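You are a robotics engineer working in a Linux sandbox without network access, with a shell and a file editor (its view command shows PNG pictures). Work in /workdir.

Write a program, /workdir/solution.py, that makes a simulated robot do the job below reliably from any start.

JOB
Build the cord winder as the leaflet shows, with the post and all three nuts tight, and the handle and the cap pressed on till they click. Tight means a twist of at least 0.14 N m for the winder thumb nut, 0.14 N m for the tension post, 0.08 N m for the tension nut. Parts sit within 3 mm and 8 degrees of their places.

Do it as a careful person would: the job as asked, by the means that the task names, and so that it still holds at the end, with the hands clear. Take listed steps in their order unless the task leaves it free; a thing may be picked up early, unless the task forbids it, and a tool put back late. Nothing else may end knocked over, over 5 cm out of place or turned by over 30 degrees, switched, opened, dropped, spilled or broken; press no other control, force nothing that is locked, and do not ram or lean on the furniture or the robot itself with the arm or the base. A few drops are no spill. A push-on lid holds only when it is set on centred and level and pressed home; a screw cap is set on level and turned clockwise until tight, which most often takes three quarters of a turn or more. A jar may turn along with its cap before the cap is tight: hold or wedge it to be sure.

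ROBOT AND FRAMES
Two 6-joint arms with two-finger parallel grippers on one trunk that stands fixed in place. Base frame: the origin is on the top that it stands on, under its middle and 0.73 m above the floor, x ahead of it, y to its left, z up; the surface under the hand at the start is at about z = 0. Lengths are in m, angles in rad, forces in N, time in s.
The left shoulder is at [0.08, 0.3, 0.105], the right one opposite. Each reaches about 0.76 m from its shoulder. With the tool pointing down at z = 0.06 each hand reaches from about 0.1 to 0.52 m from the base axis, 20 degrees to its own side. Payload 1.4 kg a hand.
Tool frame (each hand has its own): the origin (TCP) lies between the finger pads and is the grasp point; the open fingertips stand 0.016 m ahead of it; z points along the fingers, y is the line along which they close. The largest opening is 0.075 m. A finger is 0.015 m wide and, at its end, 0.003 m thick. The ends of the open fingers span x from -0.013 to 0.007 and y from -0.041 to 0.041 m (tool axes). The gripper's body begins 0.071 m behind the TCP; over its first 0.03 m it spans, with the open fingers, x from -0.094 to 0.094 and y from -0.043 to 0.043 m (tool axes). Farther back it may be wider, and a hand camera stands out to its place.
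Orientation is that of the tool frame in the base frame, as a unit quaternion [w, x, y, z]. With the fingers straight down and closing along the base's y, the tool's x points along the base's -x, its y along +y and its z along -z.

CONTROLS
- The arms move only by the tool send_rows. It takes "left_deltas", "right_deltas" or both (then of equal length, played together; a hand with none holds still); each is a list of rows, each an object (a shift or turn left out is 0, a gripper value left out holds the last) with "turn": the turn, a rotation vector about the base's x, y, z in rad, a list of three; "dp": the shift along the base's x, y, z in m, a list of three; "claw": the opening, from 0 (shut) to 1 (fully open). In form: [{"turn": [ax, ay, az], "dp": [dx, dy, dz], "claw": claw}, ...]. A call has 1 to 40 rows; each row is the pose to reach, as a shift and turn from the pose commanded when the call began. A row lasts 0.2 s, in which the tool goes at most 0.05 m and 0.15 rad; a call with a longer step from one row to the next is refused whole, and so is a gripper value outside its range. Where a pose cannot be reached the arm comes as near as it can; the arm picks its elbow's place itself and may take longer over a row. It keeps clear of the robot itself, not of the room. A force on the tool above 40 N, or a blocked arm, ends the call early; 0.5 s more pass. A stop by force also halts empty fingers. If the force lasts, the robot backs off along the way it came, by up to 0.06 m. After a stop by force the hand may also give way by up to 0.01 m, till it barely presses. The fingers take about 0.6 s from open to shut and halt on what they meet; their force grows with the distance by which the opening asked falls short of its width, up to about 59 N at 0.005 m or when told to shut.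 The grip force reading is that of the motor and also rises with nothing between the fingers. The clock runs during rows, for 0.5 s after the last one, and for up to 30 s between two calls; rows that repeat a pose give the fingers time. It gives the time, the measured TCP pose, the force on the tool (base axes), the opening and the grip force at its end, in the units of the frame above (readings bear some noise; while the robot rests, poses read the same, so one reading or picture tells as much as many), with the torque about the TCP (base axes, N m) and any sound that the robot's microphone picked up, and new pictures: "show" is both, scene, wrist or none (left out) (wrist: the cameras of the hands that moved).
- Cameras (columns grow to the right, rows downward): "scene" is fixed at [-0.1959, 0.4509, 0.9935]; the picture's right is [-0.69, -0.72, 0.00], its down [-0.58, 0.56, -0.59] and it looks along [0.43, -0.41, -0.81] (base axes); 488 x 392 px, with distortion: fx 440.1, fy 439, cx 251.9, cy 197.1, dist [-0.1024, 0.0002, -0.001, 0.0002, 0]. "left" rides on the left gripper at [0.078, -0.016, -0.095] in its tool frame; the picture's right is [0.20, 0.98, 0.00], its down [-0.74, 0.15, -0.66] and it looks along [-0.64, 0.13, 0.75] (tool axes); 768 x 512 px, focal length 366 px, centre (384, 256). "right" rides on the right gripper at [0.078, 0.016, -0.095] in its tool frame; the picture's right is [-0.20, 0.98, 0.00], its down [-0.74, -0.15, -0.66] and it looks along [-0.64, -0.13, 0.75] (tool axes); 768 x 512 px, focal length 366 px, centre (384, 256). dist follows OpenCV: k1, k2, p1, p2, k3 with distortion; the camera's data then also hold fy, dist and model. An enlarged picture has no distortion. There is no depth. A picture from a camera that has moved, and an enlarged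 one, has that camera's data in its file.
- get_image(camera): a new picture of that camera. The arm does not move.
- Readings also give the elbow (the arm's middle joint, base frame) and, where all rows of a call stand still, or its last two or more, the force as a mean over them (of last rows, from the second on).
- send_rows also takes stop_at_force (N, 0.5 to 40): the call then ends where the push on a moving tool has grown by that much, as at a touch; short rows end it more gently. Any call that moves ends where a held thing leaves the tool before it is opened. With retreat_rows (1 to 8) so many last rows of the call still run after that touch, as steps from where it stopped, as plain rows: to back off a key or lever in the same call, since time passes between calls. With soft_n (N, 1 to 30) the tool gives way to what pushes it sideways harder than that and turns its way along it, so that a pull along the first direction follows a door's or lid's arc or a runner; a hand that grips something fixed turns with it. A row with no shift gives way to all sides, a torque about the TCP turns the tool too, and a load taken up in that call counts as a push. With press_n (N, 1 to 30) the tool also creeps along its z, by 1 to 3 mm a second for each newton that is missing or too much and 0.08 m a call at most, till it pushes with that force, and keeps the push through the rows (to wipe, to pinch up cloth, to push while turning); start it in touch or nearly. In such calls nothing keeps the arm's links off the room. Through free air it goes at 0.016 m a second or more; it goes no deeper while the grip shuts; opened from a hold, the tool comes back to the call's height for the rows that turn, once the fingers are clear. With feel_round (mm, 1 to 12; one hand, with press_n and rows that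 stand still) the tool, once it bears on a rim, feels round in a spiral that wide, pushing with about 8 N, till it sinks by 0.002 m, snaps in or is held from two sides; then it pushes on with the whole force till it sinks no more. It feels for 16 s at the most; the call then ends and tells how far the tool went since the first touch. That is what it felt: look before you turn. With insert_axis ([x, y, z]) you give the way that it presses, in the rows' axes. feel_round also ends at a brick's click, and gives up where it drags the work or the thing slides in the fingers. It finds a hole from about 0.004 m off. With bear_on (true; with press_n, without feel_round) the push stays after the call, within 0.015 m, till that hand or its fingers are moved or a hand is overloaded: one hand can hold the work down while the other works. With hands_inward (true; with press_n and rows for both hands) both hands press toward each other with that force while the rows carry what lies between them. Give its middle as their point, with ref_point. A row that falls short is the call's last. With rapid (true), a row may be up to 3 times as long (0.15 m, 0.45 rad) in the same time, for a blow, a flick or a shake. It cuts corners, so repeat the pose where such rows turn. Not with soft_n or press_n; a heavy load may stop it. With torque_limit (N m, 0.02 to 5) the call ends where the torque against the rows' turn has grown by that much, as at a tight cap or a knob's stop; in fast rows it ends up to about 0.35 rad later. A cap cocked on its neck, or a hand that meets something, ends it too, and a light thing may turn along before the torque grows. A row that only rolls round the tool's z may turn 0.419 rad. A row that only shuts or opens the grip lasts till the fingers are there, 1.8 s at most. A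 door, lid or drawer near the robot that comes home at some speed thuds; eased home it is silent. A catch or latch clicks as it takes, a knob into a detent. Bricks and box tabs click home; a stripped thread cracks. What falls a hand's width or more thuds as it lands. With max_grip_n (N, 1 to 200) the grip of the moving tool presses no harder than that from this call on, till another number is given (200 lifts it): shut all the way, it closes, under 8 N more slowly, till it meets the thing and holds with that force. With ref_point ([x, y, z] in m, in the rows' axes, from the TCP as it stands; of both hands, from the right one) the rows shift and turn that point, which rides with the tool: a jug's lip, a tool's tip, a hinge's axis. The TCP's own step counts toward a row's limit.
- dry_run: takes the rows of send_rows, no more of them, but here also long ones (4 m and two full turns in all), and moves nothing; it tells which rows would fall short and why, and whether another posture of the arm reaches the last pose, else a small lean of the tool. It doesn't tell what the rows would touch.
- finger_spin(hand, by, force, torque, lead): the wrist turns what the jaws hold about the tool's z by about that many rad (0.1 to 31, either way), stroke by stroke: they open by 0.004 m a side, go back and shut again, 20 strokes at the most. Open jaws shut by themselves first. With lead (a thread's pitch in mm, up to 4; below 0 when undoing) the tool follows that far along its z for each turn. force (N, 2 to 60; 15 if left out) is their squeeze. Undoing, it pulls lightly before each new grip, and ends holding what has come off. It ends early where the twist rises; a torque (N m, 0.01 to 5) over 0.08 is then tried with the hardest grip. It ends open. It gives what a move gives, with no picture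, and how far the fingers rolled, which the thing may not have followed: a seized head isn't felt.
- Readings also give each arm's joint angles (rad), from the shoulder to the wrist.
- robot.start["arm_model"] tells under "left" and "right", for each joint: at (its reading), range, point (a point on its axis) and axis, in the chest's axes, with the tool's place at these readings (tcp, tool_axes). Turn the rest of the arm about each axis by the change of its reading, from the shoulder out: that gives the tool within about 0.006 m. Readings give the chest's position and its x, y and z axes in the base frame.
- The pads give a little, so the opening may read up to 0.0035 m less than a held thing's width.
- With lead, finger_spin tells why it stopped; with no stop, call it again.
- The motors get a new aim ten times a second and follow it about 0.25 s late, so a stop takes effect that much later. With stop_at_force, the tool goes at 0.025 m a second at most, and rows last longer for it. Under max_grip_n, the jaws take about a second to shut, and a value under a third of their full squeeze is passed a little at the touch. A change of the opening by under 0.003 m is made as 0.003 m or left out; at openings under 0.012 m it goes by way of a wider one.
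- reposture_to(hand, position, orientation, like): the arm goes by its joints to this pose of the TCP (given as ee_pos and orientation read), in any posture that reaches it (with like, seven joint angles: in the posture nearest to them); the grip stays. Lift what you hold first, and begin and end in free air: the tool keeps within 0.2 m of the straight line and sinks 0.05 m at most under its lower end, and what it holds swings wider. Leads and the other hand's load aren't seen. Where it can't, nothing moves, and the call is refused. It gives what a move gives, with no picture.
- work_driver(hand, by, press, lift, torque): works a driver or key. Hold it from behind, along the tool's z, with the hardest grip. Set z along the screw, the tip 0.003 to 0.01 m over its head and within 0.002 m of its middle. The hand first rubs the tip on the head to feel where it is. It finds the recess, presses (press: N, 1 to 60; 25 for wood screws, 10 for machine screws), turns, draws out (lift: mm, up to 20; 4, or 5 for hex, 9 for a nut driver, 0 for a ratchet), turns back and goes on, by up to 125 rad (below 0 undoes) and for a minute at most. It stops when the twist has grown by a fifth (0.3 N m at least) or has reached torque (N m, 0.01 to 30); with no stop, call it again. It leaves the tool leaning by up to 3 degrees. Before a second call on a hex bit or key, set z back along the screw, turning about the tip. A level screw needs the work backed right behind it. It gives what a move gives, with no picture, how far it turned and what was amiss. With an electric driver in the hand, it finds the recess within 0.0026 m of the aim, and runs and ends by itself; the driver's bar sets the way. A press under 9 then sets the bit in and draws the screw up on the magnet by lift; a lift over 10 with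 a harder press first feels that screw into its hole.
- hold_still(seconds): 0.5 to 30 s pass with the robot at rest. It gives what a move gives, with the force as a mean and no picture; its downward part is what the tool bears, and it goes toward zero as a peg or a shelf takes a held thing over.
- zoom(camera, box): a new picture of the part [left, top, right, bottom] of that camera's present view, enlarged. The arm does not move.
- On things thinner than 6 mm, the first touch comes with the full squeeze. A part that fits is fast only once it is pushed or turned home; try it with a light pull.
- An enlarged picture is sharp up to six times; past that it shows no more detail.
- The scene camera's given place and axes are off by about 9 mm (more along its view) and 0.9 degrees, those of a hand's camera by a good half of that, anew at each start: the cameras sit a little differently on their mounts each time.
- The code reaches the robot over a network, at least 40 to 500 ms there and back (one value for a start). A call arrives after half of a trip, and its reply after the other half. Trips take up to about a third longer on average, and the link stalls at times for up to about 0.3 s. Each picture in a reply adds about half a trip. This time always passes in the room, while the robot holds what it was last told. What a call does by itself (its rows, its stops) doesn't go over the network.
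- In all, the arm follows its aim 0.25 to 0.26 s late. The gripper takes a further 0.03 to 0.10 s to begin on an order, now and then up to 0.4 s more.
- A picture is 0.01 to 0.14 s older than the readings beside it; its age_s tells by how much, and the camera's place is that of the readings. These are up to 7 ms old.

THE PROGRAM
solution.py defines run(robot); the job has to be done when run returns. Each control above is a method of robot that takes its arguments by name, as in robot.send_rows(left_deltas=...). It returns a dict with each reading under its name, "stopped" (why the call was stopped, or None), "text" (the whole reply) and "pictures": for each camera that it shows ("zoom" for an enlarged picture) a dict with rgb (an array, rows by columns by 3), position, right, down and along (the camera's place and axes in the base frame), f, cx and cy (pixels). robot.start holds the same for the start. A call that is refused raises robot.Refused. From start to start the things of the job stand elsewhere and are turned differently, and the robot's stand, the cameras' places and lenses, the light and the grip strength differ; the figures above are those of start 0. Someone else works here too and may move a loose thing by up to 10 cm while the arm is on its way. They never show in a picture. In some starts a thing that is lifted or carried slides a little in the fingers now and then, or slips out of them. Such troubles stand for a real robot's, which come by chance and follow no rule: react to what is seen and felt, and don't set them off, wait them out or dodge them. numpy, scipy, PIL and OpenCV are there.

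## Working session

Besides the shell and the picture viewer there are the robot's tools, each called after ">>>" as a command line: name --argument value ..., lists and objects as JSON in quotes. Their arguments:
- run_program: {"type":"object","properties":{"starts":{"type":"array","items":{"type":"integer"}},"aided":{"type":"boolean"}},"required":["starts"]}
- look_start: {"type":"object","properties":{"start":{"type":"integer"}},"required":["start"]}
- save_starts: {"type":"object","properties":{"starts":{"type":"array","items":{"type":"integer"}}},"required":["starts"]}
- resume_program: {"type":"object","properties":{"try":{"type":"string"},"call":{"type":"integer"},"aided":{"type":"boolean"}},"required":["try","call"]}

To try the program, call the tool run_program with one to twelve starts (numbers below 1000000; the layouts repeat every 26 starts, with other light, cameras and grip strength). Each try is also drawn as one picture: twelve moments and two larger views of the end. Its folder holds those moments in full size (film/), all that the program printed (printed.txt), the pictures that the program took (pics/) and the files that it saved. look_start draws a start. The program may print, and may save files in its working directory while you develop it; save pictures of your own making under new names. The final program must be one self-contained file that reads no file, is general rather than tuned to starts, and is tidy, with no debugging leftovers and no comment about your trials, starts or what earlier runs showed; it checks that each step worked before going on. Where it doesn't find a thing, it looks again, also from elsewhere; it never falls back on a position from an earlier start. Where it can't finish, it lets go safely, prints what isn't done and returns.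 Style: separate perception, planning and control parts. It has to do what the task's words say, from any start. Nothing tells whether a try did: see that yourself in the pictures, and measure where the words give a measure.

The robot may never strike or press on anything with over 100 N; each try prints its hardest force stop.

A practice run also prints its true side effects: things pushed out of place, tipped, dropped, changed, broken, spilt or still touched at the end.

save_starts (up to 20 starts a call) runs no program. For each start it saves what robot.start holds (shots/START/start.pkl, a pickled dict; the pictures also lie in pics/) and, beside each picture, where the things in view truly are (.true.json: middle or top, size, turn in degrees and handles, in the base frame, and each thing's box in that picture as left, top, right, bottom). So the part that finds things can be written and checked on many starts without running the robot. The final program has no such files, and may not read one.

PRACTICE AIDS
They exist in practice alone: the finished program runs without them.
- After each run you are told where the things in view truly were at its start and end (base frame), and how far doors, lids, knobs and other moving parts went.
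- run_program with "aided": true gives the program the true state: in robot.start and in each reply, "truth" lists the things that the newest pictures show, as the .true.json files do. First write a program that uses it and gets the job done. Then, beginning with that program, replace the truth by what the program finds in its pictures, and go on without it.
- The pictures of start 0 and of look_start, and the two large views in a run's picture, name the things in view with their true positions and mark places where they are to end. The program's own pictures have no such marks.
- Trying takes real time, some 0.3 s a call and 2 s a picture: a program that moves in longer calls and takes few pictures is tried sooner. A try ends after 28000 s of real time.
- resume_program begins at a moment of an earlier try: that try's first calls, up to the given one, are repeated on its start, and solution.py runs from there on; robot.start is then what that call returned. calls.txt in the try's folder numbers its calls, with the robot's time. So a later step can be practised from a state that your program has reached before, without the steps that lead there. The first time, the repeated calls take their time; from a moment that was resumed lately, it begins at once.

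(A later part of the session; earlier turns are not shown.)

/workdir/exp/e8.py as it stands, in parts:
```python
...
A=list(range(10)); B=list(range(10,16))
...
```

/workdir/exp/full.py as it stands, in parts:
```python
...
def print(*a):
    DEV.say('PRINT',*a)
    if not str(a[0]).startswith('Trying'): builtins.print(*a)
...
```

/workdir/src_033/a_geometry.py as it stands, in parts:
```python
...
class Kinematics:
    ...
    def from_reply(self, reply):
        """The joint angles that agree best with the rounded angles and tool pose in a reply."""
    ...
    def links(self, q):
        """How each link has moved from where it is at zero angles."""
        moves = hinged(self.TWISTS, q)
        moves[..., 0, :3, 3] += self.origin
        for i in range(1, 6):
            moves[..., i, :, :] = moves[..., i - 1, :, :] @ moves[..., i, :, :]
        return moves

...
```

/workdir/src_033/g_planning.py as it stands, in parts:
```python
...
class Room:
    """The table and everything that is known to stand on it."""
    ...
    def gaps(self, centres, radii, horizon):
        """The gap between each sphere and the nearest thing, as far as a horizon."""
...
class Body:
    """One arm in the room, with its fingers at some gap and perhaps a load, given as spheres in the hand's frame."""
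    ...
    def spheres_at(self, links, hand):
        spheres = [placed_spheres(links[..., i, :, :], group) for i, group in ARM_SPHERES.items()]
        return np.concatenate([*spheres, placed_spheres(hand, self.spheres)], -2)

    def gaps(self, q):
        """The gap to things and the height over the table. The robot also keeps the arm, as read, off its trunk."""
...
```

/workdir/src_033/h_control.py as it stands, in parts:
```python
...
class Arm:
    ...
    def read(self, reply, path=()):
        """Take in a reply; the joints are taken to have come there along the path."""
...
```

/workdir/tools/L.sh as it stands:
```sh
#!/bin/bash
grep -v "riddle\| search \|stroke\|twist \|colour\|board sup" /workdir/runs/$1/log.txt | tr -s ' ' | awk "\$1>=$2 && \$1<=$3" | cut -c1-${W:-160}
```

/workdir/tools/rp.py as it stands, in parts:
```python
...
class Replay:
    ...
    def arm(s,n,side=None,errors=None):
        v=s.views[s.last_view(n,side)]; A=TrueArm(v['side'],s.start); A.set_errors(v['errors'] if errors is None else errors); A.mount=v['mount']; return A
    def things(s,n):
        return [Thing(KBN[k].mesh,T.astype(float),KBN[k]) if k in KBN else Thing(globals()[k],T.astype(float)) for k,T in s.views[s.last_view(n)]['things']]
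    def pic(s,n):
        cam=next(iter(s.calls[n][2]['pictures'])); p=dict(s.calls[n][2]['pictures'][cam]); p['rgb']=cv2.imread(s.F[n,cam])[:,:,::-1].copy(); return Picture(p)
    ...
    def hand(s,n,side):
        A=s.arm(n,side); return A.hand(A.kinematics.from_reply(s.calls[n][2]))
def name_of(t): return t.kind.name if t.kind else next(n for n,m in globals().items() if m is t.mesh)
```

```bash
cd /workdir; cat src/j_skills.py
```

```text
# ======================================================================================
# Control: taking, leaving and fitting parts
# ======================================================================================

class Hold:
    """A part in a hand."""

    def __init__(self, rig, arm, part, grasp):
        self.rig, self.arm, self.part, self.kind, self.grasp = rig, arm, part, part.kind, grasp
        self.origin, rig.hold = part.pose, self
        rig.room.things.remove(part)

    @classmethod
    def take(cls, rig, part, taking):
        """Grip a loose part and lift it; one that is kept in a holder has to come straight out of it first."""
        arm = cls.reach_for(rig, part, taking)
        hold = cls.close(rig, arm, part, taking.grasp)
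        kept = bool(holders_near(rig.room.things, part.kind, part.middle, 9 * MM))
        shortfall = arm.withdraw(28 * MM) if kept else 0.0
        kept and DEV.say('  pull out', shortfall * 1e3, arm.force)  #DEV
        if shortfall > 13 * MM:
            hold.glide(hold.origin, 8 * MM)
            hold.let_go(Taking.LIFT)
            raise Trouble(f"the {part.kind.name} sticks in its holder")
        arm.withdraw(Taking.LIFT * (not kept), Taking.DRAW)
        return hold

    @classmethod
    def shove(cls, rig, part, taking, way):
        """Slide a loose part along a way with the shut fingers."""
        arm = cls.reach_for(rig, part, taking)
        for share in (0, 1.1) if taking.press else (1.1,):
            arm.glide(shifted(part.pose @ taking.grasp.hand, share * way), 4 * MM, taking.press)
        part.pose = shifted(part.pose, way)
        arm.glide(shifted(arm.hand, 4 * MM * (EZ - unit(way) * (not taking.press))))
        arm.withdraw(Taking.LIFT, Taking.DRAW)

    @classmethod
    def reach_for(cls, rig, part, taking):
        """Go over a loose part, look at it again and come down, feeling for the ground if it is near. Gives the arm."""
        arm, grasp, others = rig.arms[taking.arm.side], taking.grasp, rig.room.without(part).things
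        below = room_below(part, grasp, taking.gap, ground_of(part, others))
        view = cls.hover(rig, arm, part, taking)
        rig.sight_marks(view)
        picture = arm.enlarged(view, part.middle, part.mesh.size + 14 * MM)
        fit = refit_part(view, picture, part, 13 * MM, others, rig.height_doubt(view, part.middle))
        DEV.note('refit', view, part=part, fit=fit)  #DEV
        if fit.support < 0.3:
            raise Trouble(f"the {part.kind.name} is not where it was")
        before, part.pose = part.pose, view.camera @ fit.pose
        if not part.kind.sides:
            grasp.hand = upright(0, 0, 0, azimuth((inv(part.pose) @ before)[:3, 0])) @ grasp.hand
        cls.come_down(arm, part, grasp)
        sunk = arm.touch_down(part.pose @ grasp.hand, Grasp.PAD, below, 9 * MM) if below < 4.5 * MM else None
        DEV.say('  touch below %.1f' % (below * 1e3), sunk and sunk * 1e3, arm.force)  #DEV
        if sunk is not None:
            if sunk < below - 7 * MM:
                raise Trouble(f"the fingers met something over the {part.kind.name}")
            aside = (with_depth_mended(view, part, below - sunk, MM) - part.pose)[:2, 3]
            part.pose = shifted(part.pose, [*aside, below - sunk])
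            arm.glide(shifted(part.pose @ grasp.hand, -min(below, 0.7 * MM) * EZ))
        return arm

    @staticmethod
    def hover(rig, arm, part, taking):
        rig.use(arm)
        rig.travel(arm, arm.model.solve(backed_off(part.pose @ taking.grasp.hand, Taking.LIFT, Taking.DRAW)), taking.gap)
        return rig.look(arm)

    @staticmethod
    def come_down(arm, part, grasp):
        goal = part.pose @ grasp.hand
        arm.glide(backed_off(goal, Taking.LIFT + 2 * MM), 10 * MM)
        arm.trim(Grasp.PAD, apply(goal, Grasp.PAD), 1.5 * MM, 2)
        arm.glide(goal, 7 * MM)
        if (apply(arm.hand, Grasp.PAD) - apply(goal, Grasp.PAD))[2] > 7 * MM:
            raise Trouble(f"the fingers met something over the {part.kind.name}")

    @classmethod
    def close(cls, rig, arm, part, grasp):
        arm.settle(part.pose @ grasp.hand, Grasp.PAD)
        miss = apply(part.pose @ grasp.hand, Grasp.PAD) - apply(arm.hand, Grasp.PAD)  #DEV
        arm.grip(part.kind.squeeze)
        DEV.say('  closed gap %.1f of %.1f' % (arm.gap * 1e3, grasp.width * 1e3), miss * 1e3, arm.force)  #DEV
        if not -4.5 * MM < arm.gap - grasp.width < 2.5 * MM:
            raise Trouble(f"the fingers did not close on the {part.kind.name}")
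        return cls(rig, arm, part, grasp.closed(inv(part.pose) @ arm.hand))

    @property
    def pose(self):
        return self.arm.hand @ inv(self.grasp.hand)

    @property
    def foot(self):
        """The middle of the part's lower end, in the hand's frame."""
        return apply(inv(self.grasp.hand), self.kind.height * EZ * (self.pose[2, 2] < 0))

    def is_held(self):
        return self.arm.gap > max(self.grasp.width - 9 * MM, 0.25 * self.grasp.width)

    def look(self):
        """Find how the part sits between the fingers. Gives the view."""
        if not self.is_held():
            raise Trouble(f"the {self.kind.name} has slipped out")
        view = self.rig.look(self.arm)
        picture = self.arm.enlarged(view, apply(self.pose, self.part.mesh.centre), self.part.mesh.size + 6 * MM)
        fit = fit_load(view, picture, self.kind, self.grasp.hand)
        DEV.say('  load sup %.2f' % fit.support, difference(self.arm.model.mount @ fit.pose, inv(self.grasp.hand)) * DEV.U6)  #DEV
        DEV.note('load', view, part=self.part, fit=fit, hand=self.grasp.hand)  #DEV
        if fit.support > 0.25:
            self.grasp = Grasp(self.kind, inv(self.arm.model.mount @ fit.pose), self.grasp.width)
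        return view

    def carry_over(self, goal):
        """Carry the part to the lift above the best pose of a goal. Gives that pose."""
        cost, T = goal.best(self.arm.model, self.rig.room_of(self.arm), self.grasp)
        if cost == np.inf:
            cost, T = goal.best(self.arm.model, self.rig.room_of(self.arm), self.grasp, -3 * MM)
        if cost == np.inf:
            raise Trouble(f"the {self.kind.name} cannot be left as it is held")
        self.rig.travel(self.arm, self.arm.model.solve(shifted(T, goal.lift * EZ) @ self.grasp.hand), load=self.grasp.load)
        return T

    def glide(self, T, pace=15 * MM):
        self.arm.glide(T @ self.grasp.hand, pace)

    def release(self):
        self.arm.relax()
        self.arm.set_gap(min(self.grasp.width + Grasp.ROOM_TO_LEAVE + MM, FULL_OPENING))

    def let_go(self, lift, T=None):
        """Leave the part, which then is at the pose T if that is known better than the hand tells."""
        self.part.pose = self.pose if T is None else T
        self.release()
        self.rig.hold = None
        self.rig.room.things.append(self.part)
        self.arm.withdraw(lift)

    def set_down(self, goal):
        T = self.carry_over(goal)
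        self.look()
        self.glide(shifted(T, 6 * MM * EZ))
        self.arm.touch_down(T @ self.grasp.hand, self.foot, -MM, 7 * MM)
        self.let_go(goal.lift, self.kind.grounded(self.pose, self.kind.bottom(T)))

    def lower(self):
        """Leave the part on whatever is straight under it."""
        with contextlib.suppress(Trouble):
            self.arm.touch_down(self.arm.hand, self.foot, 0.0, self.kind.bottom(self.pose))
        self.let_go(30 * MM)

    def gauge(self, view, T):
        """Correct how deep the part is thought to sit in the hand, by standing it where its pose is known to be T."""
        self.glide(shifted(T, 7 * MM * EZ), 8 * MM)
        sunk = self.arm.touch_down(T @ self.grasp.hand, self.foot, 0.0, 6 * MM)
        DEV.say('  gauge', sunk and sunk * 1e3)  #DEV
        if sunk is not None and abs(sunk) < 6 * MM:
            sight = apply(self.pose, self.part.mesh.centre) - apply(self.arm.hand, view.arm.mount[:3, 3])
            self.grasp.hand = inv(shifted(self.pose, sight * sunk / min(sight[2], -0.05))) @ self.arm.hand
        self.glide(shifted(T, 4 * MM * EZ))

    def has_tipped(self):
        """Whether a new look shows that the part has turned between the fingers."""
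        before = self.grasp.hand[2, :3]
        self.look()
        return angle_between(before, self.grasp.hand[2, :3]) > 9 * DEG

    def height_over(self, T):
        """How high the part's foot is over where it would be in the pose T."""
        return (apply(self.arm.hand, self.foot) - apply(T @ self.grasp.hand, self.foot))[2]

    def poise(self, T):
        """Bring the part down to a pose in free air, its foot truly over its place. Gives how far the arm droops."""
        droop = 0.0
        if not -1.2 * MM < self.height_over(T) < 3 * MM:
            self.glide(shifted(T, 3 * MM * EZ), 8 * MM)
            droop = np.clip(3 * MM - self.height_over(T), -MM, 6 * MM)
            self.glide(shifted(T, droop * EZ), 3 * MM)
        self.arm.trim(self.foot, apply(T @ self.grasp.hand, self.foot), 0.5 * MM, 4)
        return droop

    def can_be_at(self, T):
        """Whether the hand can hold the part in a pose, with room to spare for the joints."""
        body = self.rig.body(self.arm)
        q = self.arm.model.solve(np.array([shifted(T, rise * EZ) for rise in (0, 6 * MM)]) @ self.grasp.hand)
        return body.reaches(q).all() and body.clearance(q).min() > -MM

    def line_up(self, T, wanted, period):
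        """Turn the part at the pose T till it points in a wanted direction, give or take whole periods."""
        least = wrap((wanted - azimuth(T[:3, 0])) * 2 * np.pi / period) * period / (2 * np.pi)
        goal = next((each for each in spun(T, np.array([least, least - np.sign(least) * period])) if self.can_be_at(each)), T)
        for each in (T, goal):
            self.glide(shifted(each, 4 * MM * EZ), 8 * MM)
        self.poise(goal)

    def lead_through(self, seat, gate, tooth=0.0):
        """Lower the part past a height at which it may catch. Gives the seat as turned or shifted, or None.

        It feels for teeth by turning, else ever further sideways, mostly along the pads, where it is least sure."""
        random, across = np.random.default_rng(round(self.arm.reply["clock"])), unit(self.arm.hand[:3, 1] * [1, 1, 0])
        for attempt in range(10 if tooth else 8):
            aim = turned(seat, tooth * ((attempt + 1) // 2) * (-1) ** attempt * EZ)
            if not tooth:
                aside = random.uniform(0.3, 0.5) * (-1) ** attempt * np.cross(across, EZ) + random.uniform(-0.25, 0.25) * across
                aim = shifted(aim, attempt * MM * aside)
            if attempt and tooth and not self.can_be_at(shifted(aim, gate * EZ)):
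                continue
            droop = self.poise(shifted(aim, (gate + 2.5 * MM) * EZ))
            e0 = apply(self.arm.hand, self.foot) - apply(aim @ self.grasp.hand, self.foot)  #DEV
            self.glide(shifted(aim, (gate + min(droop, 2 * MM) - 7 * MM) * EZ), 2.5 * MM)
            DEV.gate(self, gate, attempt, e0, apply(self.arm.hand, self.foot) - apply(aim @ self.grasp.hand, self.foot), droop)  #DEV
            if self.height_over(aim) < gate - 2.8 * MM:
                return aim
            if self.kind.tips and self.has_tipped():
                break
        return None

    def press_home(self):
        """Press down ever harder till the part clicks. Tells whether it did."""
        arm = self.arm
        arm.grip(200)
        for force in (8, 15, 22, 28, 34, 40, 45):
            if self.rig.clicked() or arm.force[2] > 32:
                break
            arm.exert(self.pose[:3, 3], -force * EZ)
            DEV.say('  press', force, arm.force, self.pose[2, 3] * 1e3, arm.heard)  #DEV
        return self.rig.clicked()


class Screwing:
    """Turns a part that sits on its thread home, stroke by stroke, and tightens it."""

    def __init__(self, hold, seat, twist):
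        self.hold, self.arm, self.axis, self.twist = hold, hold.arm, seat[:3, 3], twist
        self.body = hold.rig.body(hold.arm, hold.grasp.width + Grasp.ROOM_TO_LEAVE + MM)
        self.squeeze = 80 * twist + 4

    def arc_of(self, hand):
        return arc_nearest(screwing_arcs(self.body, hand, self.axis, MM))

    def run(self):
        """Tells whether the part has become tight."""
        arm, kind = self.arm, self.hold.kind
        self.start_thread()
        hand = turned(arm.hand, swing_between(arm.hand[:3, 2], -EZ))
        hand[:3, 3] = self.axis + (kind.waists[0, 1] + 2 * MM + FINGER_TIP[0, 2]) * EZ
        arc = self.arc_of(hand)
        if arc is None:
            raise Trouble(f"there is no room to turn the {kind.name}")
        self.hold.release()
        at, turned_by = np.clip(0, *arc), 0.0
        arm.glide(turned(hand, at * EZ))
        DEV.say('  arc', np.array(arc) / DEG)  #DEV
        while turned_by < 16 * 2 * np.pi:
            arm.circle(hand, self.axis, at, arc[1])
            arm.grip(self.squeeze)
            if not self.hold.is_held():
                raise Trouble(f"the {kind.name} is not on its thread")
            stiff = self.stroke(hand, arc[1], arc[0])
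            turned_by += arc[1] - arc[0]
            self.hold.release()
            at = self.angle_of(hand, arc[0])
            if stiff or turned_by > 7 * 2 * np.pi:
                start = min(arc[0] + 100 * DEG, arc[1])
                arm.circle(hand, self.axis, at, start)
                if self.tighten(hand, start, arc[0]):
                    return True
                self.hold.release()
                at = self.angle_of(hand, start)
        return False

    def angle_of(self, hand, near):
        """By how much the hand is turned from a pose."""
        return near + wrap(azimuth(self.arm.hand[:3, 0]) - azimuth(hand[:3, 0]) - near)

    def start_thread(self):
        """Press lightly while turning the part back and then forward, without letting go of it."""
        hand = shifted(self.arm.hand, (self.axis - self.hold.pose[:3, 3]) * [1, 1, 0])
        arc = self.arc_of(hand)
        if arc and arc[0] <= 0 <= arc[1]:
            self.arm.grip(self.squeeze)
            self.stroke(hand, 0, arc[1], 2.5)
            self.stroke(hand, arc[1], arc[0], 2.5)

    def stroke(self, hand, start, end, force=1.5):
        """Turn with a light grip, in which a seated part slips. Tells whether the part resisted."""
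        try:
            self.arm.circle(hand, self.axis, start, end, force)
        except Trouble:
            DEV.say('  stroke stopped', self.arm.reply['stopped'])  #DEV
            if np.linalg.norm(self.arm.force) > 20:
                raise
            return True
        DEV.stroke(self, hand, end)  #DEV
        return self.arm.twist > 0.07 + 0.35 * self.twist

    def tighten(self, hand, start, end):
        """Turn by small steps with the hardest grip. Tells whether the twist rose well over what counts as tight."""
        arm, enough, twists = self.arm, 0.11 + 1.8 * self.twist, [0.0]
        arm.grip(200)
        for angle in np.arange(start - 4 * DEG, end, -4 * DEG):
            arm.follow(arm.model.solve(turned(hand, angle * EZ)[None]))
            twists.append(arm.twist)
            DEV.twisted(self, hand, angle)  #DEV
            if twists[-1] > enough or len(twists) > 8 and max(twists) < 0.14:
                break
        return max(twists) > 0.85 * enough
```

```bash
cd /workdir; W=190 tools/L.sh 035_start225 55 165 | grep -v reject; echo ...; W=190 tools/L.sh 035_start225 425 486 | head -40
```

```text
 66 found crank wheel [ 185.1 -137.1 31.1] tilt 0 sup 0.77 vis 1.00 [0.9 0.95 0.01] rest
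 67 found drive flange [ 692.9 -348.8 5.6] tilt 0 sup 0.71 vis 0.78 [0.77 0.96 0. ] rest
 69 found top flange [ 692. -173.9 5.6] tilt 0 sup 0.91 vis 1.00 [0.9 1. 0. ] rest
 70 found tension post [ 566.7 -437.9 9. ] tilt 90 sup 0.46 vis 1.00 [0.65 0.91 0. ] rest
 71 found tension disc [ 491.3 -285.4 19.6] tilt 0 sup 0.51 vis 1.00 [0.68 0.98 0. ] rest
 72 found tension disc [ 533.5 -330.2 27.2] tilt 180 sup 0.67 vis 1.00 [0.7 1. 0. ] rest
 73 found thumb nut [524.7 -84.6 6.8] tilt 0 sup 0.61 vis 1.00 [0.8 1. 0. ] rest
 74 found reel core [ 407.4 -182.3 35.8] tilt 0 sup 0.77 vis 0.80 [0.35 0.81 0.05] rest
 76 found tension spring [320.8 -92.7 21. ] tilt 0 sup 0.35 vis 1.00 [0.85 0.47 0. ] rest
 81 found thumb nut [ 371.8 -267.7 6.7] tilt 0 sup 0.59 vis 1.00 [0.7 1. 0. ] rest
 83 found cord guide [ 663. -295.4 41. ] tilt 0 sup 0.98 vis 0.83 [0.73 0.93 0. ] rest
 87 found idler gear [ 36.8 126.9 9.8] tilt 0 sup 0.75 vis 1.00 [0.8 1. 0. ] rest
 88 found reel pinion [106.5 -67.7 34.7] tilt 0 sup 0.66 vis 1.00 [0.7 1. 0. ] rest
 89 found crank handle [157.3 157.3 9.4] tilt 90 sup 0.66 vis 1.00 [1. 1. 0.] rest
 90 found idler cap [210.5 289.3 5.9] tilt 0 sup 0.71 vis 1.00 [0.8 1. 0. ] rest
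 95 found tension nut [ 351.7 -322.4 6.4] tilt 1 sup 0.53 vis 1.00 [0.7 1. 0. ] rest
 95 surveyed; missing [] 16 cpu 40
 95 STEP reel pinion t 220 cpu 40
 98 inspect reel core right [ 407.4 -182.3 35.8] 0/z14/0.81/1.00 83/z12/0.35/0.01 lead 0.54
 98 aside reel core right 0
 101 refit sup 0.83 [ 0.63 -0.24 -0.16] doubt 1.5
 103 touch below 26.0 None [-0.1 0.3 1.6]
 104 closed gap 32.7 of 34.0 [ 0.96 0.18 -0.34] [-0.4 -1.5 -1.4]
 109 load sup 0.73 [-0.83 -0.24 0.34 0.04 -0.11 -0.48]
 118 inspect tension spring right [320.8 -92.7 21. ] 0/z14/0.52/1.00 lead 0.25
 118 aside tension spring left 24
 122 refit sup 0.58 [-0.51 -0.12 -0.78] doubt 1.8
 125 touch below 4.0 2.8 [0. 2.7 4.2]
 129 closed gap 9.9 of 9.4 [-0.5 -1.1 2.8] [-1. -2.1 0.3]
 131 PRINT Trying again, as the left arm was stopped: stopped in row 6 (left hand): the force on the tool passed its limit at 40 N (the readings are from after the stop); the commanded pose 
 147 found tension spring [321. -92.9 21. ] tilt 0 sup 0.40 vis 1.00 [0.99 0.47 0.05] rest
 150 inspect tension spring right [321. -92.9 21. ] 0/z14/0.49/1.00 lead 0.22
 150 aside tension spring left 16
 154 refit sup 0.41 [ 0.3 -0.8 -1.8] doubt 1.7
 157 touch below 4.0 3.1 [1.8 0. 6.6]
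 160 closed gap 9.9 of 9.4 [-1.1 -0.3 0. ] [ 1.4 0.1 -0.3]
 162 PRINT Trying again, as the left arm was stopped: stopped in row 5 (left hand): the held thing left the tool; the commanded pose is now the measured one
...
 425 PRINT Trying again, as the left arm was stopped: stopped in row 6 (left hand): the held thing left the tool; the commanded pose is now the measured one
 436 inspect idler gear left [ 36.8 126.9 9.8] 0/z0/0.74/1.00 180/z-0/0.19/-0.31 lead 0.47
 436 plan 2.8 ('right', 0) 
 441 refit sup 0.82 [ 1.5 1.2 -0.1] doubt 1.8
 444 touch below 2.0 0.41 [-0.4 0.2 4.5]
 446 closed gap 18.5 of 20.0 [ 0.22 -0.67 -0.21] [-0.8 -1.8 -0.7]
 450 load sup 0.61 [-0.2 0.1 1.3 -0. -0. -0.2]
 450 hover lean 0 gap 18.5 [ 0.45 -0.61 0.64 -0.03 -0.08 -0.05] true z 60 (est 60.0) tilt 1 yaw -134
 457 gate 26.4 try 0 droop 0.8 [-1.2 -0.7 28.5] [-1.2 -0.3 20.1] [1. 0.1 0.7] true z 46 (est 46.5) tilt 1 yaw -134
 463 gate 19.5 try 0 droop 2.3 [ 0.2 0.4 23.2] [-0.5 -0.1 14.1] [-0.3 0.2 -0.1] true z 40 (est 40.5) tilt 0 yaw -135
 465 gate 9.4 try 0 droop 0.0 [-0.1 0.1 14.4] [-0.4 0.1 11.2] [0.1 0. 7.2] true z 38 (est 37.6) tilt 0 yaw -135
 466 gate 9.4 try 1 droop 0.0 [-0.4 0.1 11.2] [-0.1 -0.5 11. ] [-2.1 -0.4 6.8] true z 38 (est 37.3) tilt 0 yaw -138
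 468 gate 9.4 try 2 droop 0.0 [ 0. -0.4 11.7] [ 0.1 0.8 10.7] [-1.6 0.4 6.6] true z 38 (est 37.0) tilt 0 yaw -131
 471 gate 9.4 try 3 droop 0.7 [-0.2 -0. 13.1] [-0.2 0.3 11.1] [0.7 1. 5.7] true z 38 (est 37.5) tilt 0 yaw -143
 472 gate 9.4 try 4 droop 0.0 [-0.2 0.3 11.1] [-0.3 0.8 11.3] [0.1 2.3 5.2] true z 38 (est 37.7) tilt 0 yaw -127
 474 gate 9.4 try 5 droop 0.0 [-0.3 0.1 11.9] [ 0.2 0. 11.1] [-2.2 -0.6 4.8] true z 38 (est 37.4) tilt 0 yaw -146
 475 gate 9.4 try 6 droop 0.0 [ 0.2 0. 11.1] [-0.3 0.6 11.1] [1.2 1.7 5.5] true z 38 (est 37.4) tilt 0 yaw -122
 477 gate 9.4 try 7 droop 0.0 [-0.1 0.1 11.4] [ 0.7 -0.6 11.1] [-1.6 -1.3 2.9] true z 38 (est 37.4) tilt 0 yaw -150
 482 gate 9.4 try 8 droop 0.0 [ 0.3 -0.4 11.6] [-0.6 0.7 11.1] [1.2 2.6 5.7] true z 38 (est 37.4) tilt 0 yaw -118
 484 gate 9.4 try 9 droop 0.0 [-0.1 -0. 11.6] [ 0.5 -0.3 11. ] [-1.5 -1.9 3.1] true z 38 (est 37.3) tilt 0 yaw -153
 484 PRINT Trying again, as the idler gear does not go down
```

View /workdir/runs/035_start225/film.png

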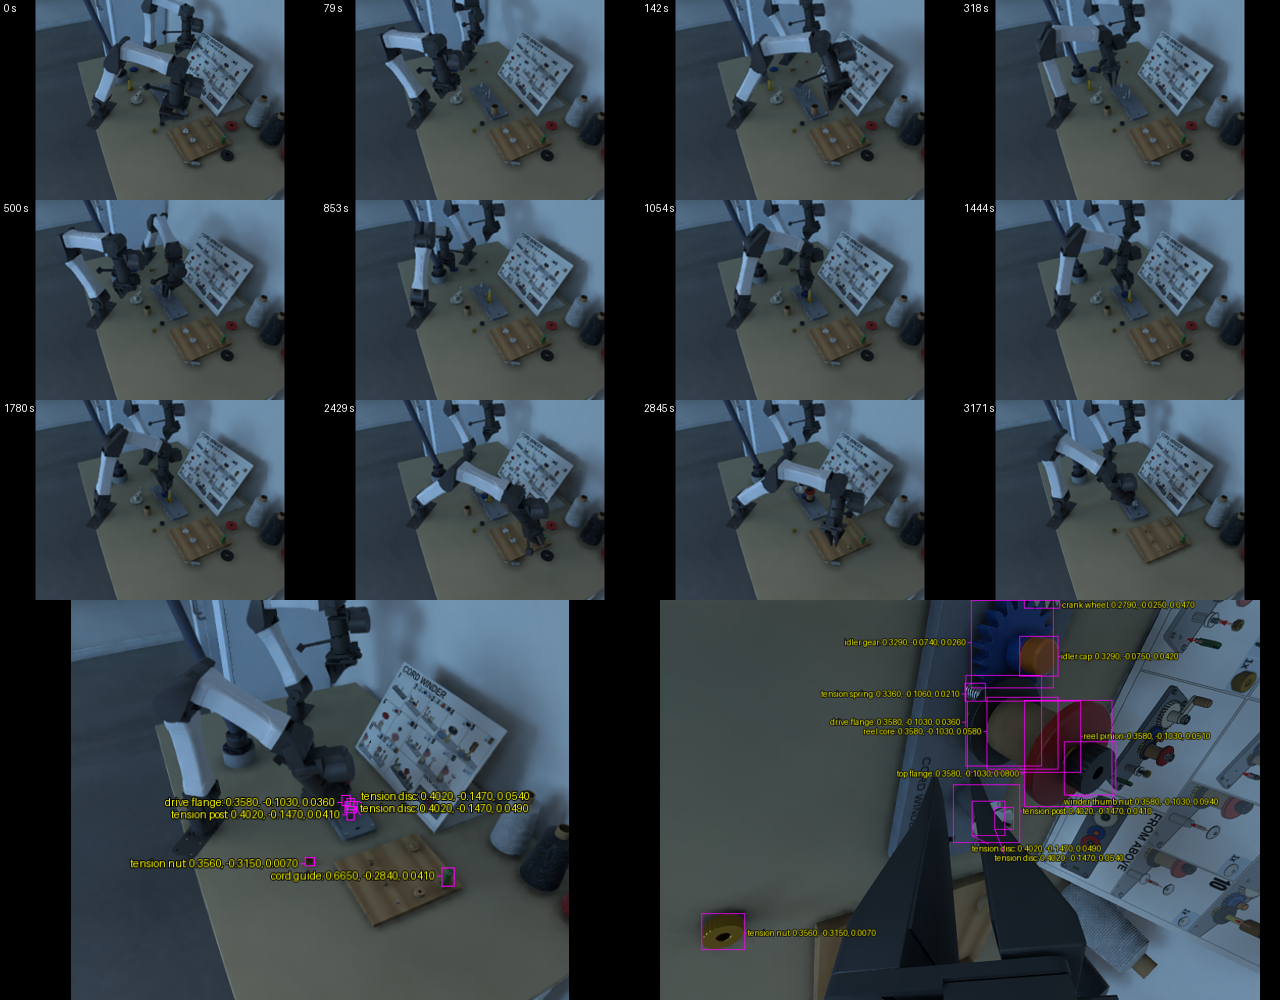

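```bash
cd /workdir; grep -h -A5 "aside tension spring" runs/025_start95/log.txt runs/026_start121/log.txt runs/022_start43/log.txt | cut -c1-130 | head -24; cat > /tmp/s225.py <<'E'
exec(open('/workdir/tools/rp.py').read())
R=Replay('035_start225')
for n in list(range(120,134))+list(range(153,164)):
    name,kw,r=R.calls[n]
    if name!='send_rows' or not kw.get('left_deltas'): continue
    H=R.hand(n,'left'); A=R.arm(n,'left'); q=A.kinematics.from_reply(r)
    b=Body(A,Room([t for t in R.things(n) if t.kind is not SPRING]),r['left_finger_gap']); sp=b.spheres_at(A.links(q),H)
    gs=[(Room([t]).gaps(sp[:,:3],sp[:,3],0.03).min(),name_of(t)) for t in b.room.things]
    print(n,len(kw['left_deltas']),H[:3,3]*1e3,'z',H[:3,2].round(2).tolist(),'y',H[:3,1].round(2).tolist(),'gap %.1f'%(r['left_finger_gap']*1e3),r['left_contact_force'],'%.1f %s'%(min(gs)[0]*1e3,min(gs)[1]),np.array(kw['left_deltas'][-1].get('dp',[0,0,0]))*1e3,(r['stopped'] or '')[:60])
print(R.calls[131][2]['text'][:600])
ims=[R.pic(n).rgb for n in (121,122)]
cv2.imwrite('/tmp/s225.png',np.hstack([cv2.resize(i,(int(i.shape[1]*450/i.shape[0]),450)) for i in ims])[:,:,::-1])
E
python /tmp/s225.py
```

```text
 144  aside tension spring left 16
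 147   board sup 0.73 vis 0.78 True [ 0.18 -0.45  0.84 -0.16 -0.22 -0.06]
 147   board sup 0.00 vis 0.00 False [ 0. -0. -0.  0. -0. -0.]
 148   refit sup 0.44 [-0.2  0.2 -3.7] doubt 1.8
 151   touch below 4.0 3.4 [0.9 2.4 5.3]
 153   closed gap 9.8 of 9.4 [-0.1 -1.   1.4] [ 1.3 -0.4  0.7]
--
 174  aside tension spring right 41
 176   board sup 0.60 vis 0.84 True [ 0.3  -0.21  0.09  0.19 -0.02 -0.12]
 176   board sup 0.76 vis 0.38 False [ 0.95 -0.54 -0.48 -0.02  0.03 -0.09]
 177   refit sup 0.59 [-0.9 -1.7  0.7] doubt 1.6
 180   touch below 4.0 3.3 [-2.4 -1.9  6.7]
 182   closed gap 8.4 of 9.4 [ 0.5 -0.3  2.1] [0.8 1.2 0.2]
120 24 [327.8 -80.9  69.9] z [-0.2, -0.35, -0.91] y [-0.87, 0.5, 0.0] gap 22.8 [1.8, -0.3, 0.6] 14.2 PLATE [ 130.8 -375.7 -102.1] 
123 5 [321.  -88.4  51.8] z [-0.21, -0.33, -0.92] y [-0.86, 0.5, 0.02] gap 22.8 [-0.2, 1.3, 1.0] 6.3 PLATE [ -4.3  -6.8 -20.4] 
124 5 [320.7 -88.6  35.1] z [-0.21, -0.33, -0.92] y [-0.86, 0.5, 0.01] gap 22.8 [-1.5, 1.5, 1.0] 4.0 PLATE [ -0.3   0.  -17. ] 
125 6 [319.9 -88.1  31.7] z [-0.21, -0.33, -0.92] y [-0.86, 0.5, 0.02] gap 22.4 [0.0, 2.7, 4.2] 0.6 PLATE [-0.2  0.  -9. ] 
126 2 [320.7 -88.4  35.1] z [-0.21, -0.33, -0.92] y [-0.87, 0.5, 0.02] gap 22.8 [-0.3, 0.1, -2.7] 3.9 PLATE [ 3.6 -3.2 25. ] 
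127 1 [323.5 -91.1  38.7] z [-0.2, -0.34, -0.92] y [-0.86, 0.5, 0.0] gap 22.8 [-1.7, 2.3, -1.0] 5.7 PLATE [ 1.9 -1.9  1.5] 
128 1 [322.9 -87.8  33.7] z [-0.2, -0.33, -0.92] y [-0.87, 0.5, 0.01] gap 22.8 [1.1, -1.2, 0.0] 2.6 PLATE [-0.8  6.8 -6.2] 
129 1 [324.4 -87.8  32.9] z [-0.19, -0.34, -0.92] y [-0.87, 0.49, -0.0] gap 9.9 [-1.0, -2.1, 0.3] 0.1 PLATE [-0. -0.  0.] 
130 8 [324.7 -86.3  33.8] z [-0.19, -0.31, -0.93] y [-0.86, 0.5, 0.01] gap 9.9 [-5.6, -5.7, -19.3] -0.3 PLATE [ 6.2  6.1 39.4] 
131 19 [332.7 -94.1  40.7] z [-0.09, -0.29, -0.95] y [-0.86, 0.5, -0.07] gap 0.0 [0.9, -0.4, -0.5] -0.1 PLATE [-132.6  139.7  -26.8] stopped in row 6 (left hand): the force on the tool passed i
132 1 [332.3 -93.7  40.1] z [-0.09, -0.29, -0.95] y [-0.86, 0.5, -0.07] gap 0.0 [0.3, -2.9, 0.5] -0.6 PLATE [0. 0. 0.] 
133 1 [335.2 -95.1  40.8] z [-0.08, -0.29, -0.95] y [-0.86, 0.5, -0.08] gap 7.6 [1.2, -0.8, -0.6] -1.2 PLATE [0. 0. 0.] 
155 5 [321.9 -90.1  52.1] z [-0.13, -0.24, -0.96] y [-0.86, 0.5, -0.0] gap 22.1 [0.3, 0.6, 0.8] 5.3 PLATE [ -1.8  -5.3 -21.5] 
156 5 [321.9 -90.6  34.6] z [-0.14, -0.24, -0.96] y [-0.86, 0.5, -0.0] gap 22.1 [0.0, 0.3, 0.7] 1.3 PLATE [ -0.4   0.  -17. ] 
157 6 [321.1 -89.9  31. ] z [-0.14, -0.24, -0.96] y [-0.86, 0.5, -0.0] gap 22.1 [1.8, 0.0, 6.6] 0.0 PLATE [-0.2  0.1 -9. ] 
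158 2 [322.6 -88.2  32.8] z [-0.13, -0.23, -0.96] y [-0.87, 0.5, 0.0] gap 22.1 [-0.9, 0.3, -1.1] 1.8 PLATE [ 7.2 -0.7 24.9] 
159 2 [323.3 -91.1  36.3] z [-0.13, -0.24, -0.96] y [-0.87, 0.5, -0.01] gap 22.1 [0.3, 0.7, -0.8] 2.4 PLATE [-3.5 -3.3  1.8] 
160 1 [321.7 -91.1  36.6] z [-0.13, -0.23, -0.96] y [-0.87, 0.5, -0.0] gap 9.9 [1.4, 0.1, -0.3] -0.2 PLATE [-0. -0.  0.] 
161 8 [324.5 -86.9  43.9] z [-0.13, -0.21, -0.97] y [-0.86, 0.5, 0.01] gap 9.9 [-3.4, -2.6, -14.7] -0.1 PLATE [ 4.   9.2 37.7] 
162 17 [320.2 -79.3  96.7] z [-0.13, -0.2, -0.97] y [-0.85, 0.52, 0.01] gap 0.0 [-1.6, 0.7, -1.3] 30.0 BEHIND_LEAFLET [-131.7  142.8  -28.2] stopped in row 5 (left hand): the held thing left the tool; 
163 1 [319.7 -79.5  96.7] z [-0.13, -0.2, -0.97] y [-0.85, 0.52, 0.01] gap 0.0 [0.2, 0.6, -0.1] 30.0 BEHIND_LEAFLET [0. 0. 0.] 
clock: 287.9
left_ee_pos: [0.3351, -0.0861, 0.0426]
left_orientation: [-0.132, -0.497, 0.852, -0.097]
left_contact_force: [0.9, -0.4, -0.5]
left_moment: [-0.16, 0.07, 0.1]
left_finger_gap: 0.0
left_finger_force: 0.1
left_joint angles: [0.759, 0.66, 0.0, 1.368, 0.997, 1.262, 1.833]
left_elbow: [0.1921, 0.1747, 0.3141]
right_ee_pos: [0.1999, -0.2991, 0.1706]
right_orientation: [0.075, -0.001, 0.997, 0.001]
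right_contact_force: [1.5, 0.7, 0.2]
right_moment: [0.04, 0.04, 0.02]
right_finger_gap: 0.0149
right_finger_force: 0.1
right_joint angles: [0.002, -0.447, 0.0, 1.969, 1.47, 1.569, 0.002]
right
```

View /tmp/s225.png

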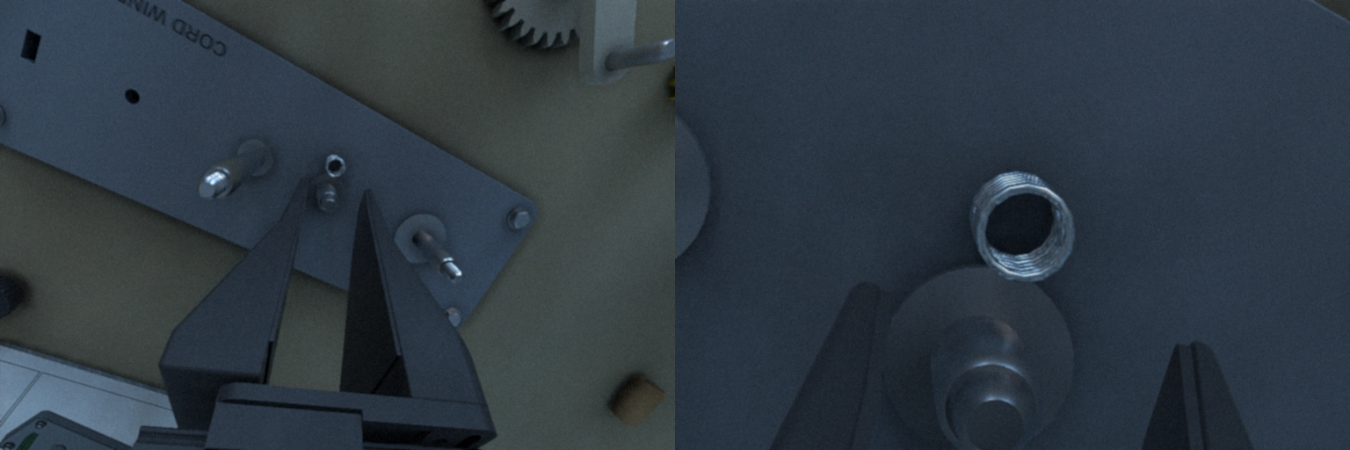

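```bash
cd /workdir; W=170 tools/L.sh 035_start231 985 1262 | grep -v reject | tail -95
```

```text
 987 gate 12.0 try 0 droop -0.4 [-0.2 -0.4 14. ] [ 3. 0.1 10.7] [-0.9 -0.2 1.9] true z 42 (est 41.6) tilt 1 yaw -46
 994 gate 12.0 try 1 droop 2.7 [-0.5 -0.3 15.6] [ 2.3 0.7 10.8] [-0.4 0.2 1.7] true z 42 (est 41.7) tilt 0 yaw -45
1000 gate 12.0 try 2 droop 4.3 [ 0.3 -0.3 17.4] [ 2.2 0.3 10.7] [ 0.4 -0.6 1.7] true z 42 (est 41.6) tilt 0 yaw -45
1005 gate 12.0 try 3 droop 3.5 [-0. 0. 13.9] [ 0.9 0.6 10.5] [ 0. -0.4 2.1] true z 42 (est 41.4) tilt 0 yaw -45
1009 gate 12.0 try 4 droop 2.6 [ 0. -0. 16.7] [ 1.8 -0.4 10.6] [ 0.1 -0.5 2.1] true z 42 (est 41.5) tilt 0 yaw -46
1016 gate 12.0 try 5 droop 3.9 [-1.2 -1. 15.8] [ 1.5 0.5 10.6] [-0.6 -0.3 1.6] true z 42 (est 41.4) tilt 0 yaw -46
1023 gate 12.0 try 6 droop 3.4 [-1.5 -0.1 15.9] [ 2.3 -0.2 10.8] [-0.2 0.4 1.7] true z 42 (est 41.7) tilt 0 yaw -46
1030 gate 12.0 try 7 droop 3.2 [-0.5 -0.6 16.6] [ 2.2 0.8 10.6] [-0.2 0. 0.6] true z 42 (est 41.5) tilt 0 yaw -45
1034 load sup 0.79 [ 0.7 0.4 -2.9 0.4 -3. -0.1]
1034 hover lean 52 gap 7.5 [ 0.4 0.06 0.62 -0. -0.16 0.1 ] true z 53 (est 53.9) tilt 1 yaw -46
1037 gate 12.0 try 0 droop 0.1 [-0.2 -0.1 15.4] [1.8 1.1 9.4] [-1.1 0.6 0.4] true z 41 (est 40.7) tilt 3 yaw -45
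1044 gate 12.0 try 1 droop 3.8 [-1.9 -0.1 14.5] [ 1.3 0.6 10.6] [ 0.8 -0.1 2. ] true z 42 (est 41.8) tilt 3 yaw -45
1049 gate 12.0 try 2 droop 3.3 [-0.2 -0. 17.1] [ 1.4 -0.1 9.4] [-0.1 -0.2 2.3] true z 41 (est 40.6) tilt 3 yaw -45
1054 gate 12.0 try 3 droop 2.4 [-0.3 0.1 14.5] [ 2.6 0.5 10.4] [0. 0.4 0.5] true z 42 (est 41.7) tilt 3 yaw -45
1058 gate 12.0 try 4 droop 4.8 [-0.3 -0.2 17.5] [1.1 0.1 9.4] [0.5 0.1 1.4] true z 41 (est 40.6) tilt 4 yaw -45
1065 gate 12.0 try 5 droop 3.1 [-0.2 -1. 13.5] [ 1.6 0.9 11. ] [-0.6 -0.1 2.1] true z 42 (est 42.2) tilt 3 yaw -45
1070 gate 12.0 try 6 droop 2.4 [-0.3 0.3 18.7] [ 2.6 -0.3 11.2] [-0.5 -0.7 1.7] true z 43 (est 42.5) tilt 3 yaw -45
1074 gate 12.0 try 7 droop 4.5 [-0. 0.2 15.9] [ 2.7 0.5 10.9] [ 0. -0.5 1.8] true z 42 (est 42.2) tilt 3 yaw -45
1075 PRINT Trying again, as the cord guide does not go on
1079 load sup 0.84 [ 2.5 -0.1 0.2 0.1 1. -0.2]
1090 inspect cord guide right [ 690.4 -271.1 40.9] 88/z0/0.85/1.00 88/z0/0.85/1.00 90/z-0/0.60/0.64 90/z-0/0.59/0.62 94/z-1/0.56/0.48 lead 0.44
1090 plan inf None 
1090 shove cord guide right [-31.8 31.8 0. ] 50.0
1093 refit sup 0.95 [-0.34 -0.8 -0.22] doubt 2.1
1096 touch below 1.9 -0.37 [1.2 0.4 1.6]
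1103 inspect cord guide right [ 692.1 -204. 7.2] 90/z-1/0.78/1.00 90/z-0/0.77/0.98 92/z-1/0.74/0.97 92/z-0/0.71/0.88 90/z-0/0.31/-0.05 lead 0.51
1103 plan inf None 
1106 inspect tension nut right [ 709.4 -169.5 6.7] 0/z-0/0.71/1.00 70/z0/0.50/0.39 179/z4/0.44/0.38 35/z12/0.49/0.35 54/z-0/0.37/0.10 lead 0.35
1106 shove tension nut right [-43.5 11.6 0. ] 50.0
1110 refit sup 0.66 [-1.2 -0.3 1. ] doubt 2.0
1114 touch below 1.9 0.16 [ 1.4 -0.5 1.3]
1121 inspect cord guide right [ 710.1 -213.1 4.1] 90/z0/0.75/1.00 90/z0/0.74/1.00 90/z0/0.73/0.99 90/z0/0.73/0.99 90/z0/0.34/0.03 lead 0.48
1121 plan inf None 
1121 shove cord guide right [-31.8 31.8 0. ] 46.0
1125 refit sup 0.83 [-0.6 -2.2 1.1] doubt 2.0
1128 touch below 1.6 0.4 [0. 0.3 0.7]
1135 inspect cord guide right [ 674.3 -185.1 6.3] 90/z-2/0.79/1.00 90/z-1/0.78/0.97 91/z-1/0.77/0.95 90/z0/0.66/0.86 95/z-1/0.51/0.45 lead 0.41
1135 plan inf None 
1138 inspect tension nut right [ 664.1 -157.6 8.7] 5/z-0/0.26/1.00 43/z1/0.17/1.58 49/z-0/0.18/1.92 44/z2/0.13/1.94 90/z-0/0.16/2.25 none
1141 inspect tension nut right [ 664.1 -157.6 8.7] 141/z16/0.45/1.00 140/z16/0.44/0.89 41/z19/0.42/0.72 41/z19/0.39/0.49 40/z6/0.38/0.31 lead 0.07
1143 gone tension nut [ 659.1 -153.6 26.9]
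1144 found tension nut [ 688.3 -153. 6.7] tilt 0 sup 0.68 vis 1.00 [0.82 0.67 0. ] rest
1179 inspect cord guide right [ 686.9 -188.1 3.6] 90/z0/0.69/1.00 90/z-0/0.68/0.98 90/z-0/0.68/0.97 90/z-0/0.68/0.97 90/z0/0.34/0.02 lead 0.42
1179 plan inf None 
1182 inspect tension nut right [ 688.3 -153. 6.7] 0/z0/0.75/1.00 74/z-1/0.54/0.43 73/z-1/0.51/0.37 179/z4/0.45/0.36 39/z10/0.50/0.34 lead 0.36
1182 shove tension nut right [-43.5 -11.6 0. ] 46.0
1185 refit sup 0.63 [ 0.21 -0.72 0.26] doubt 2.0
1190 touch below 1.6 2.3 [ 0.5 -0.4 1.6]
1197 inspect cord guide right [ 684.4 -191. 4.1] 90/z0/0.69/1.00 90/z0/0.68/0.99 90/z0/0.69/0.98 90/z0/0.68/0.98 89/z-1/0.31/-0.06 lead 0.42
1197 plan inf None 
1197 shove cord guide right [-17.7 17.7 0. ] 34.0
1200 refit sup 0.62 [ 0.94 0.69 -0.66] doubt 1.9
1204 touch below 1.9 1.0 [ 4.6 -0.8 2.9]
1212 inspect cord guide right [ 666.9 -170.1 4.7] 90/z0/0.75/1.00 90/z0/0.74/1.00 90/z0/0.74/0.99 90/z0/0.74/0.98 86/z5/0.47/0.41 lead 0.39
1212 plan inf None 
1215 inspect tension nut right [ 645.3 -164.4 6. ] 0/z0/0.71/1.00 90/z0/0.47/0.37 49/z3/0.41/0.19 46/z3/0.39/0.15 178/z4/0.36/0.11 lead 0.37
1215 aside tension nut right 41
1218 refit sup 0.57 [-1.4 -0. 1.2] doubt 1.9
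1223 touch below 3.0 2.7 [0.9 1.1 2. ]
1226 closed gap 19.0 of 19.6 [-0.2 -0.2 2.3] [-4.1 -0.7 0.5]
1230 load sup 0.63 [ 0.2 0. 0.4 0.5 -1.4 0.5]
1238 inspect cord guide right [ 673.7 -176.4 4.3] 90/z-0/0.72/1.00 90/z-0/0.72/1.00 89/z0/0.72/1.00 89/z0/0.71/0.96 89/z0/0.62/0.62 lead 0.45
1238 plan inf None 
1238 shove cord guide right [-17.7 17.7 0. ] 34.0
1241 refit sup 0.68 [ 0.42 0.33 -0.05] doubt 1.9
1245 touch below 1.9 2.0 [1.2 0.3 2.6]
1249 PRINT Trying again, as the cord guide cannot be brought the right way up
1255 inspect cord guide right [ 657.8 -159.5 3.9] 90/z-0/0.74/1.00 90/z-0/0.73/0.98 90/z-0/0.73/0.98 90/z-0/0.72/0.97 90/z-0/0.40/0.18 lead 0.44
1255 plan inf None 
1258 inspect cord guide right [ 666.1 -166.2 3.9] 90/z-0/0.75/1.00 90/z-0/0.75/1.00 90/z-0/0.75/0.99 90/z-0/0.75/0.99 90/z0/0.44/0.27 lead 0.45
1258 plan inf None 
1258 PRINT Trying again, as the cord guide cannot be taken as it lies
```

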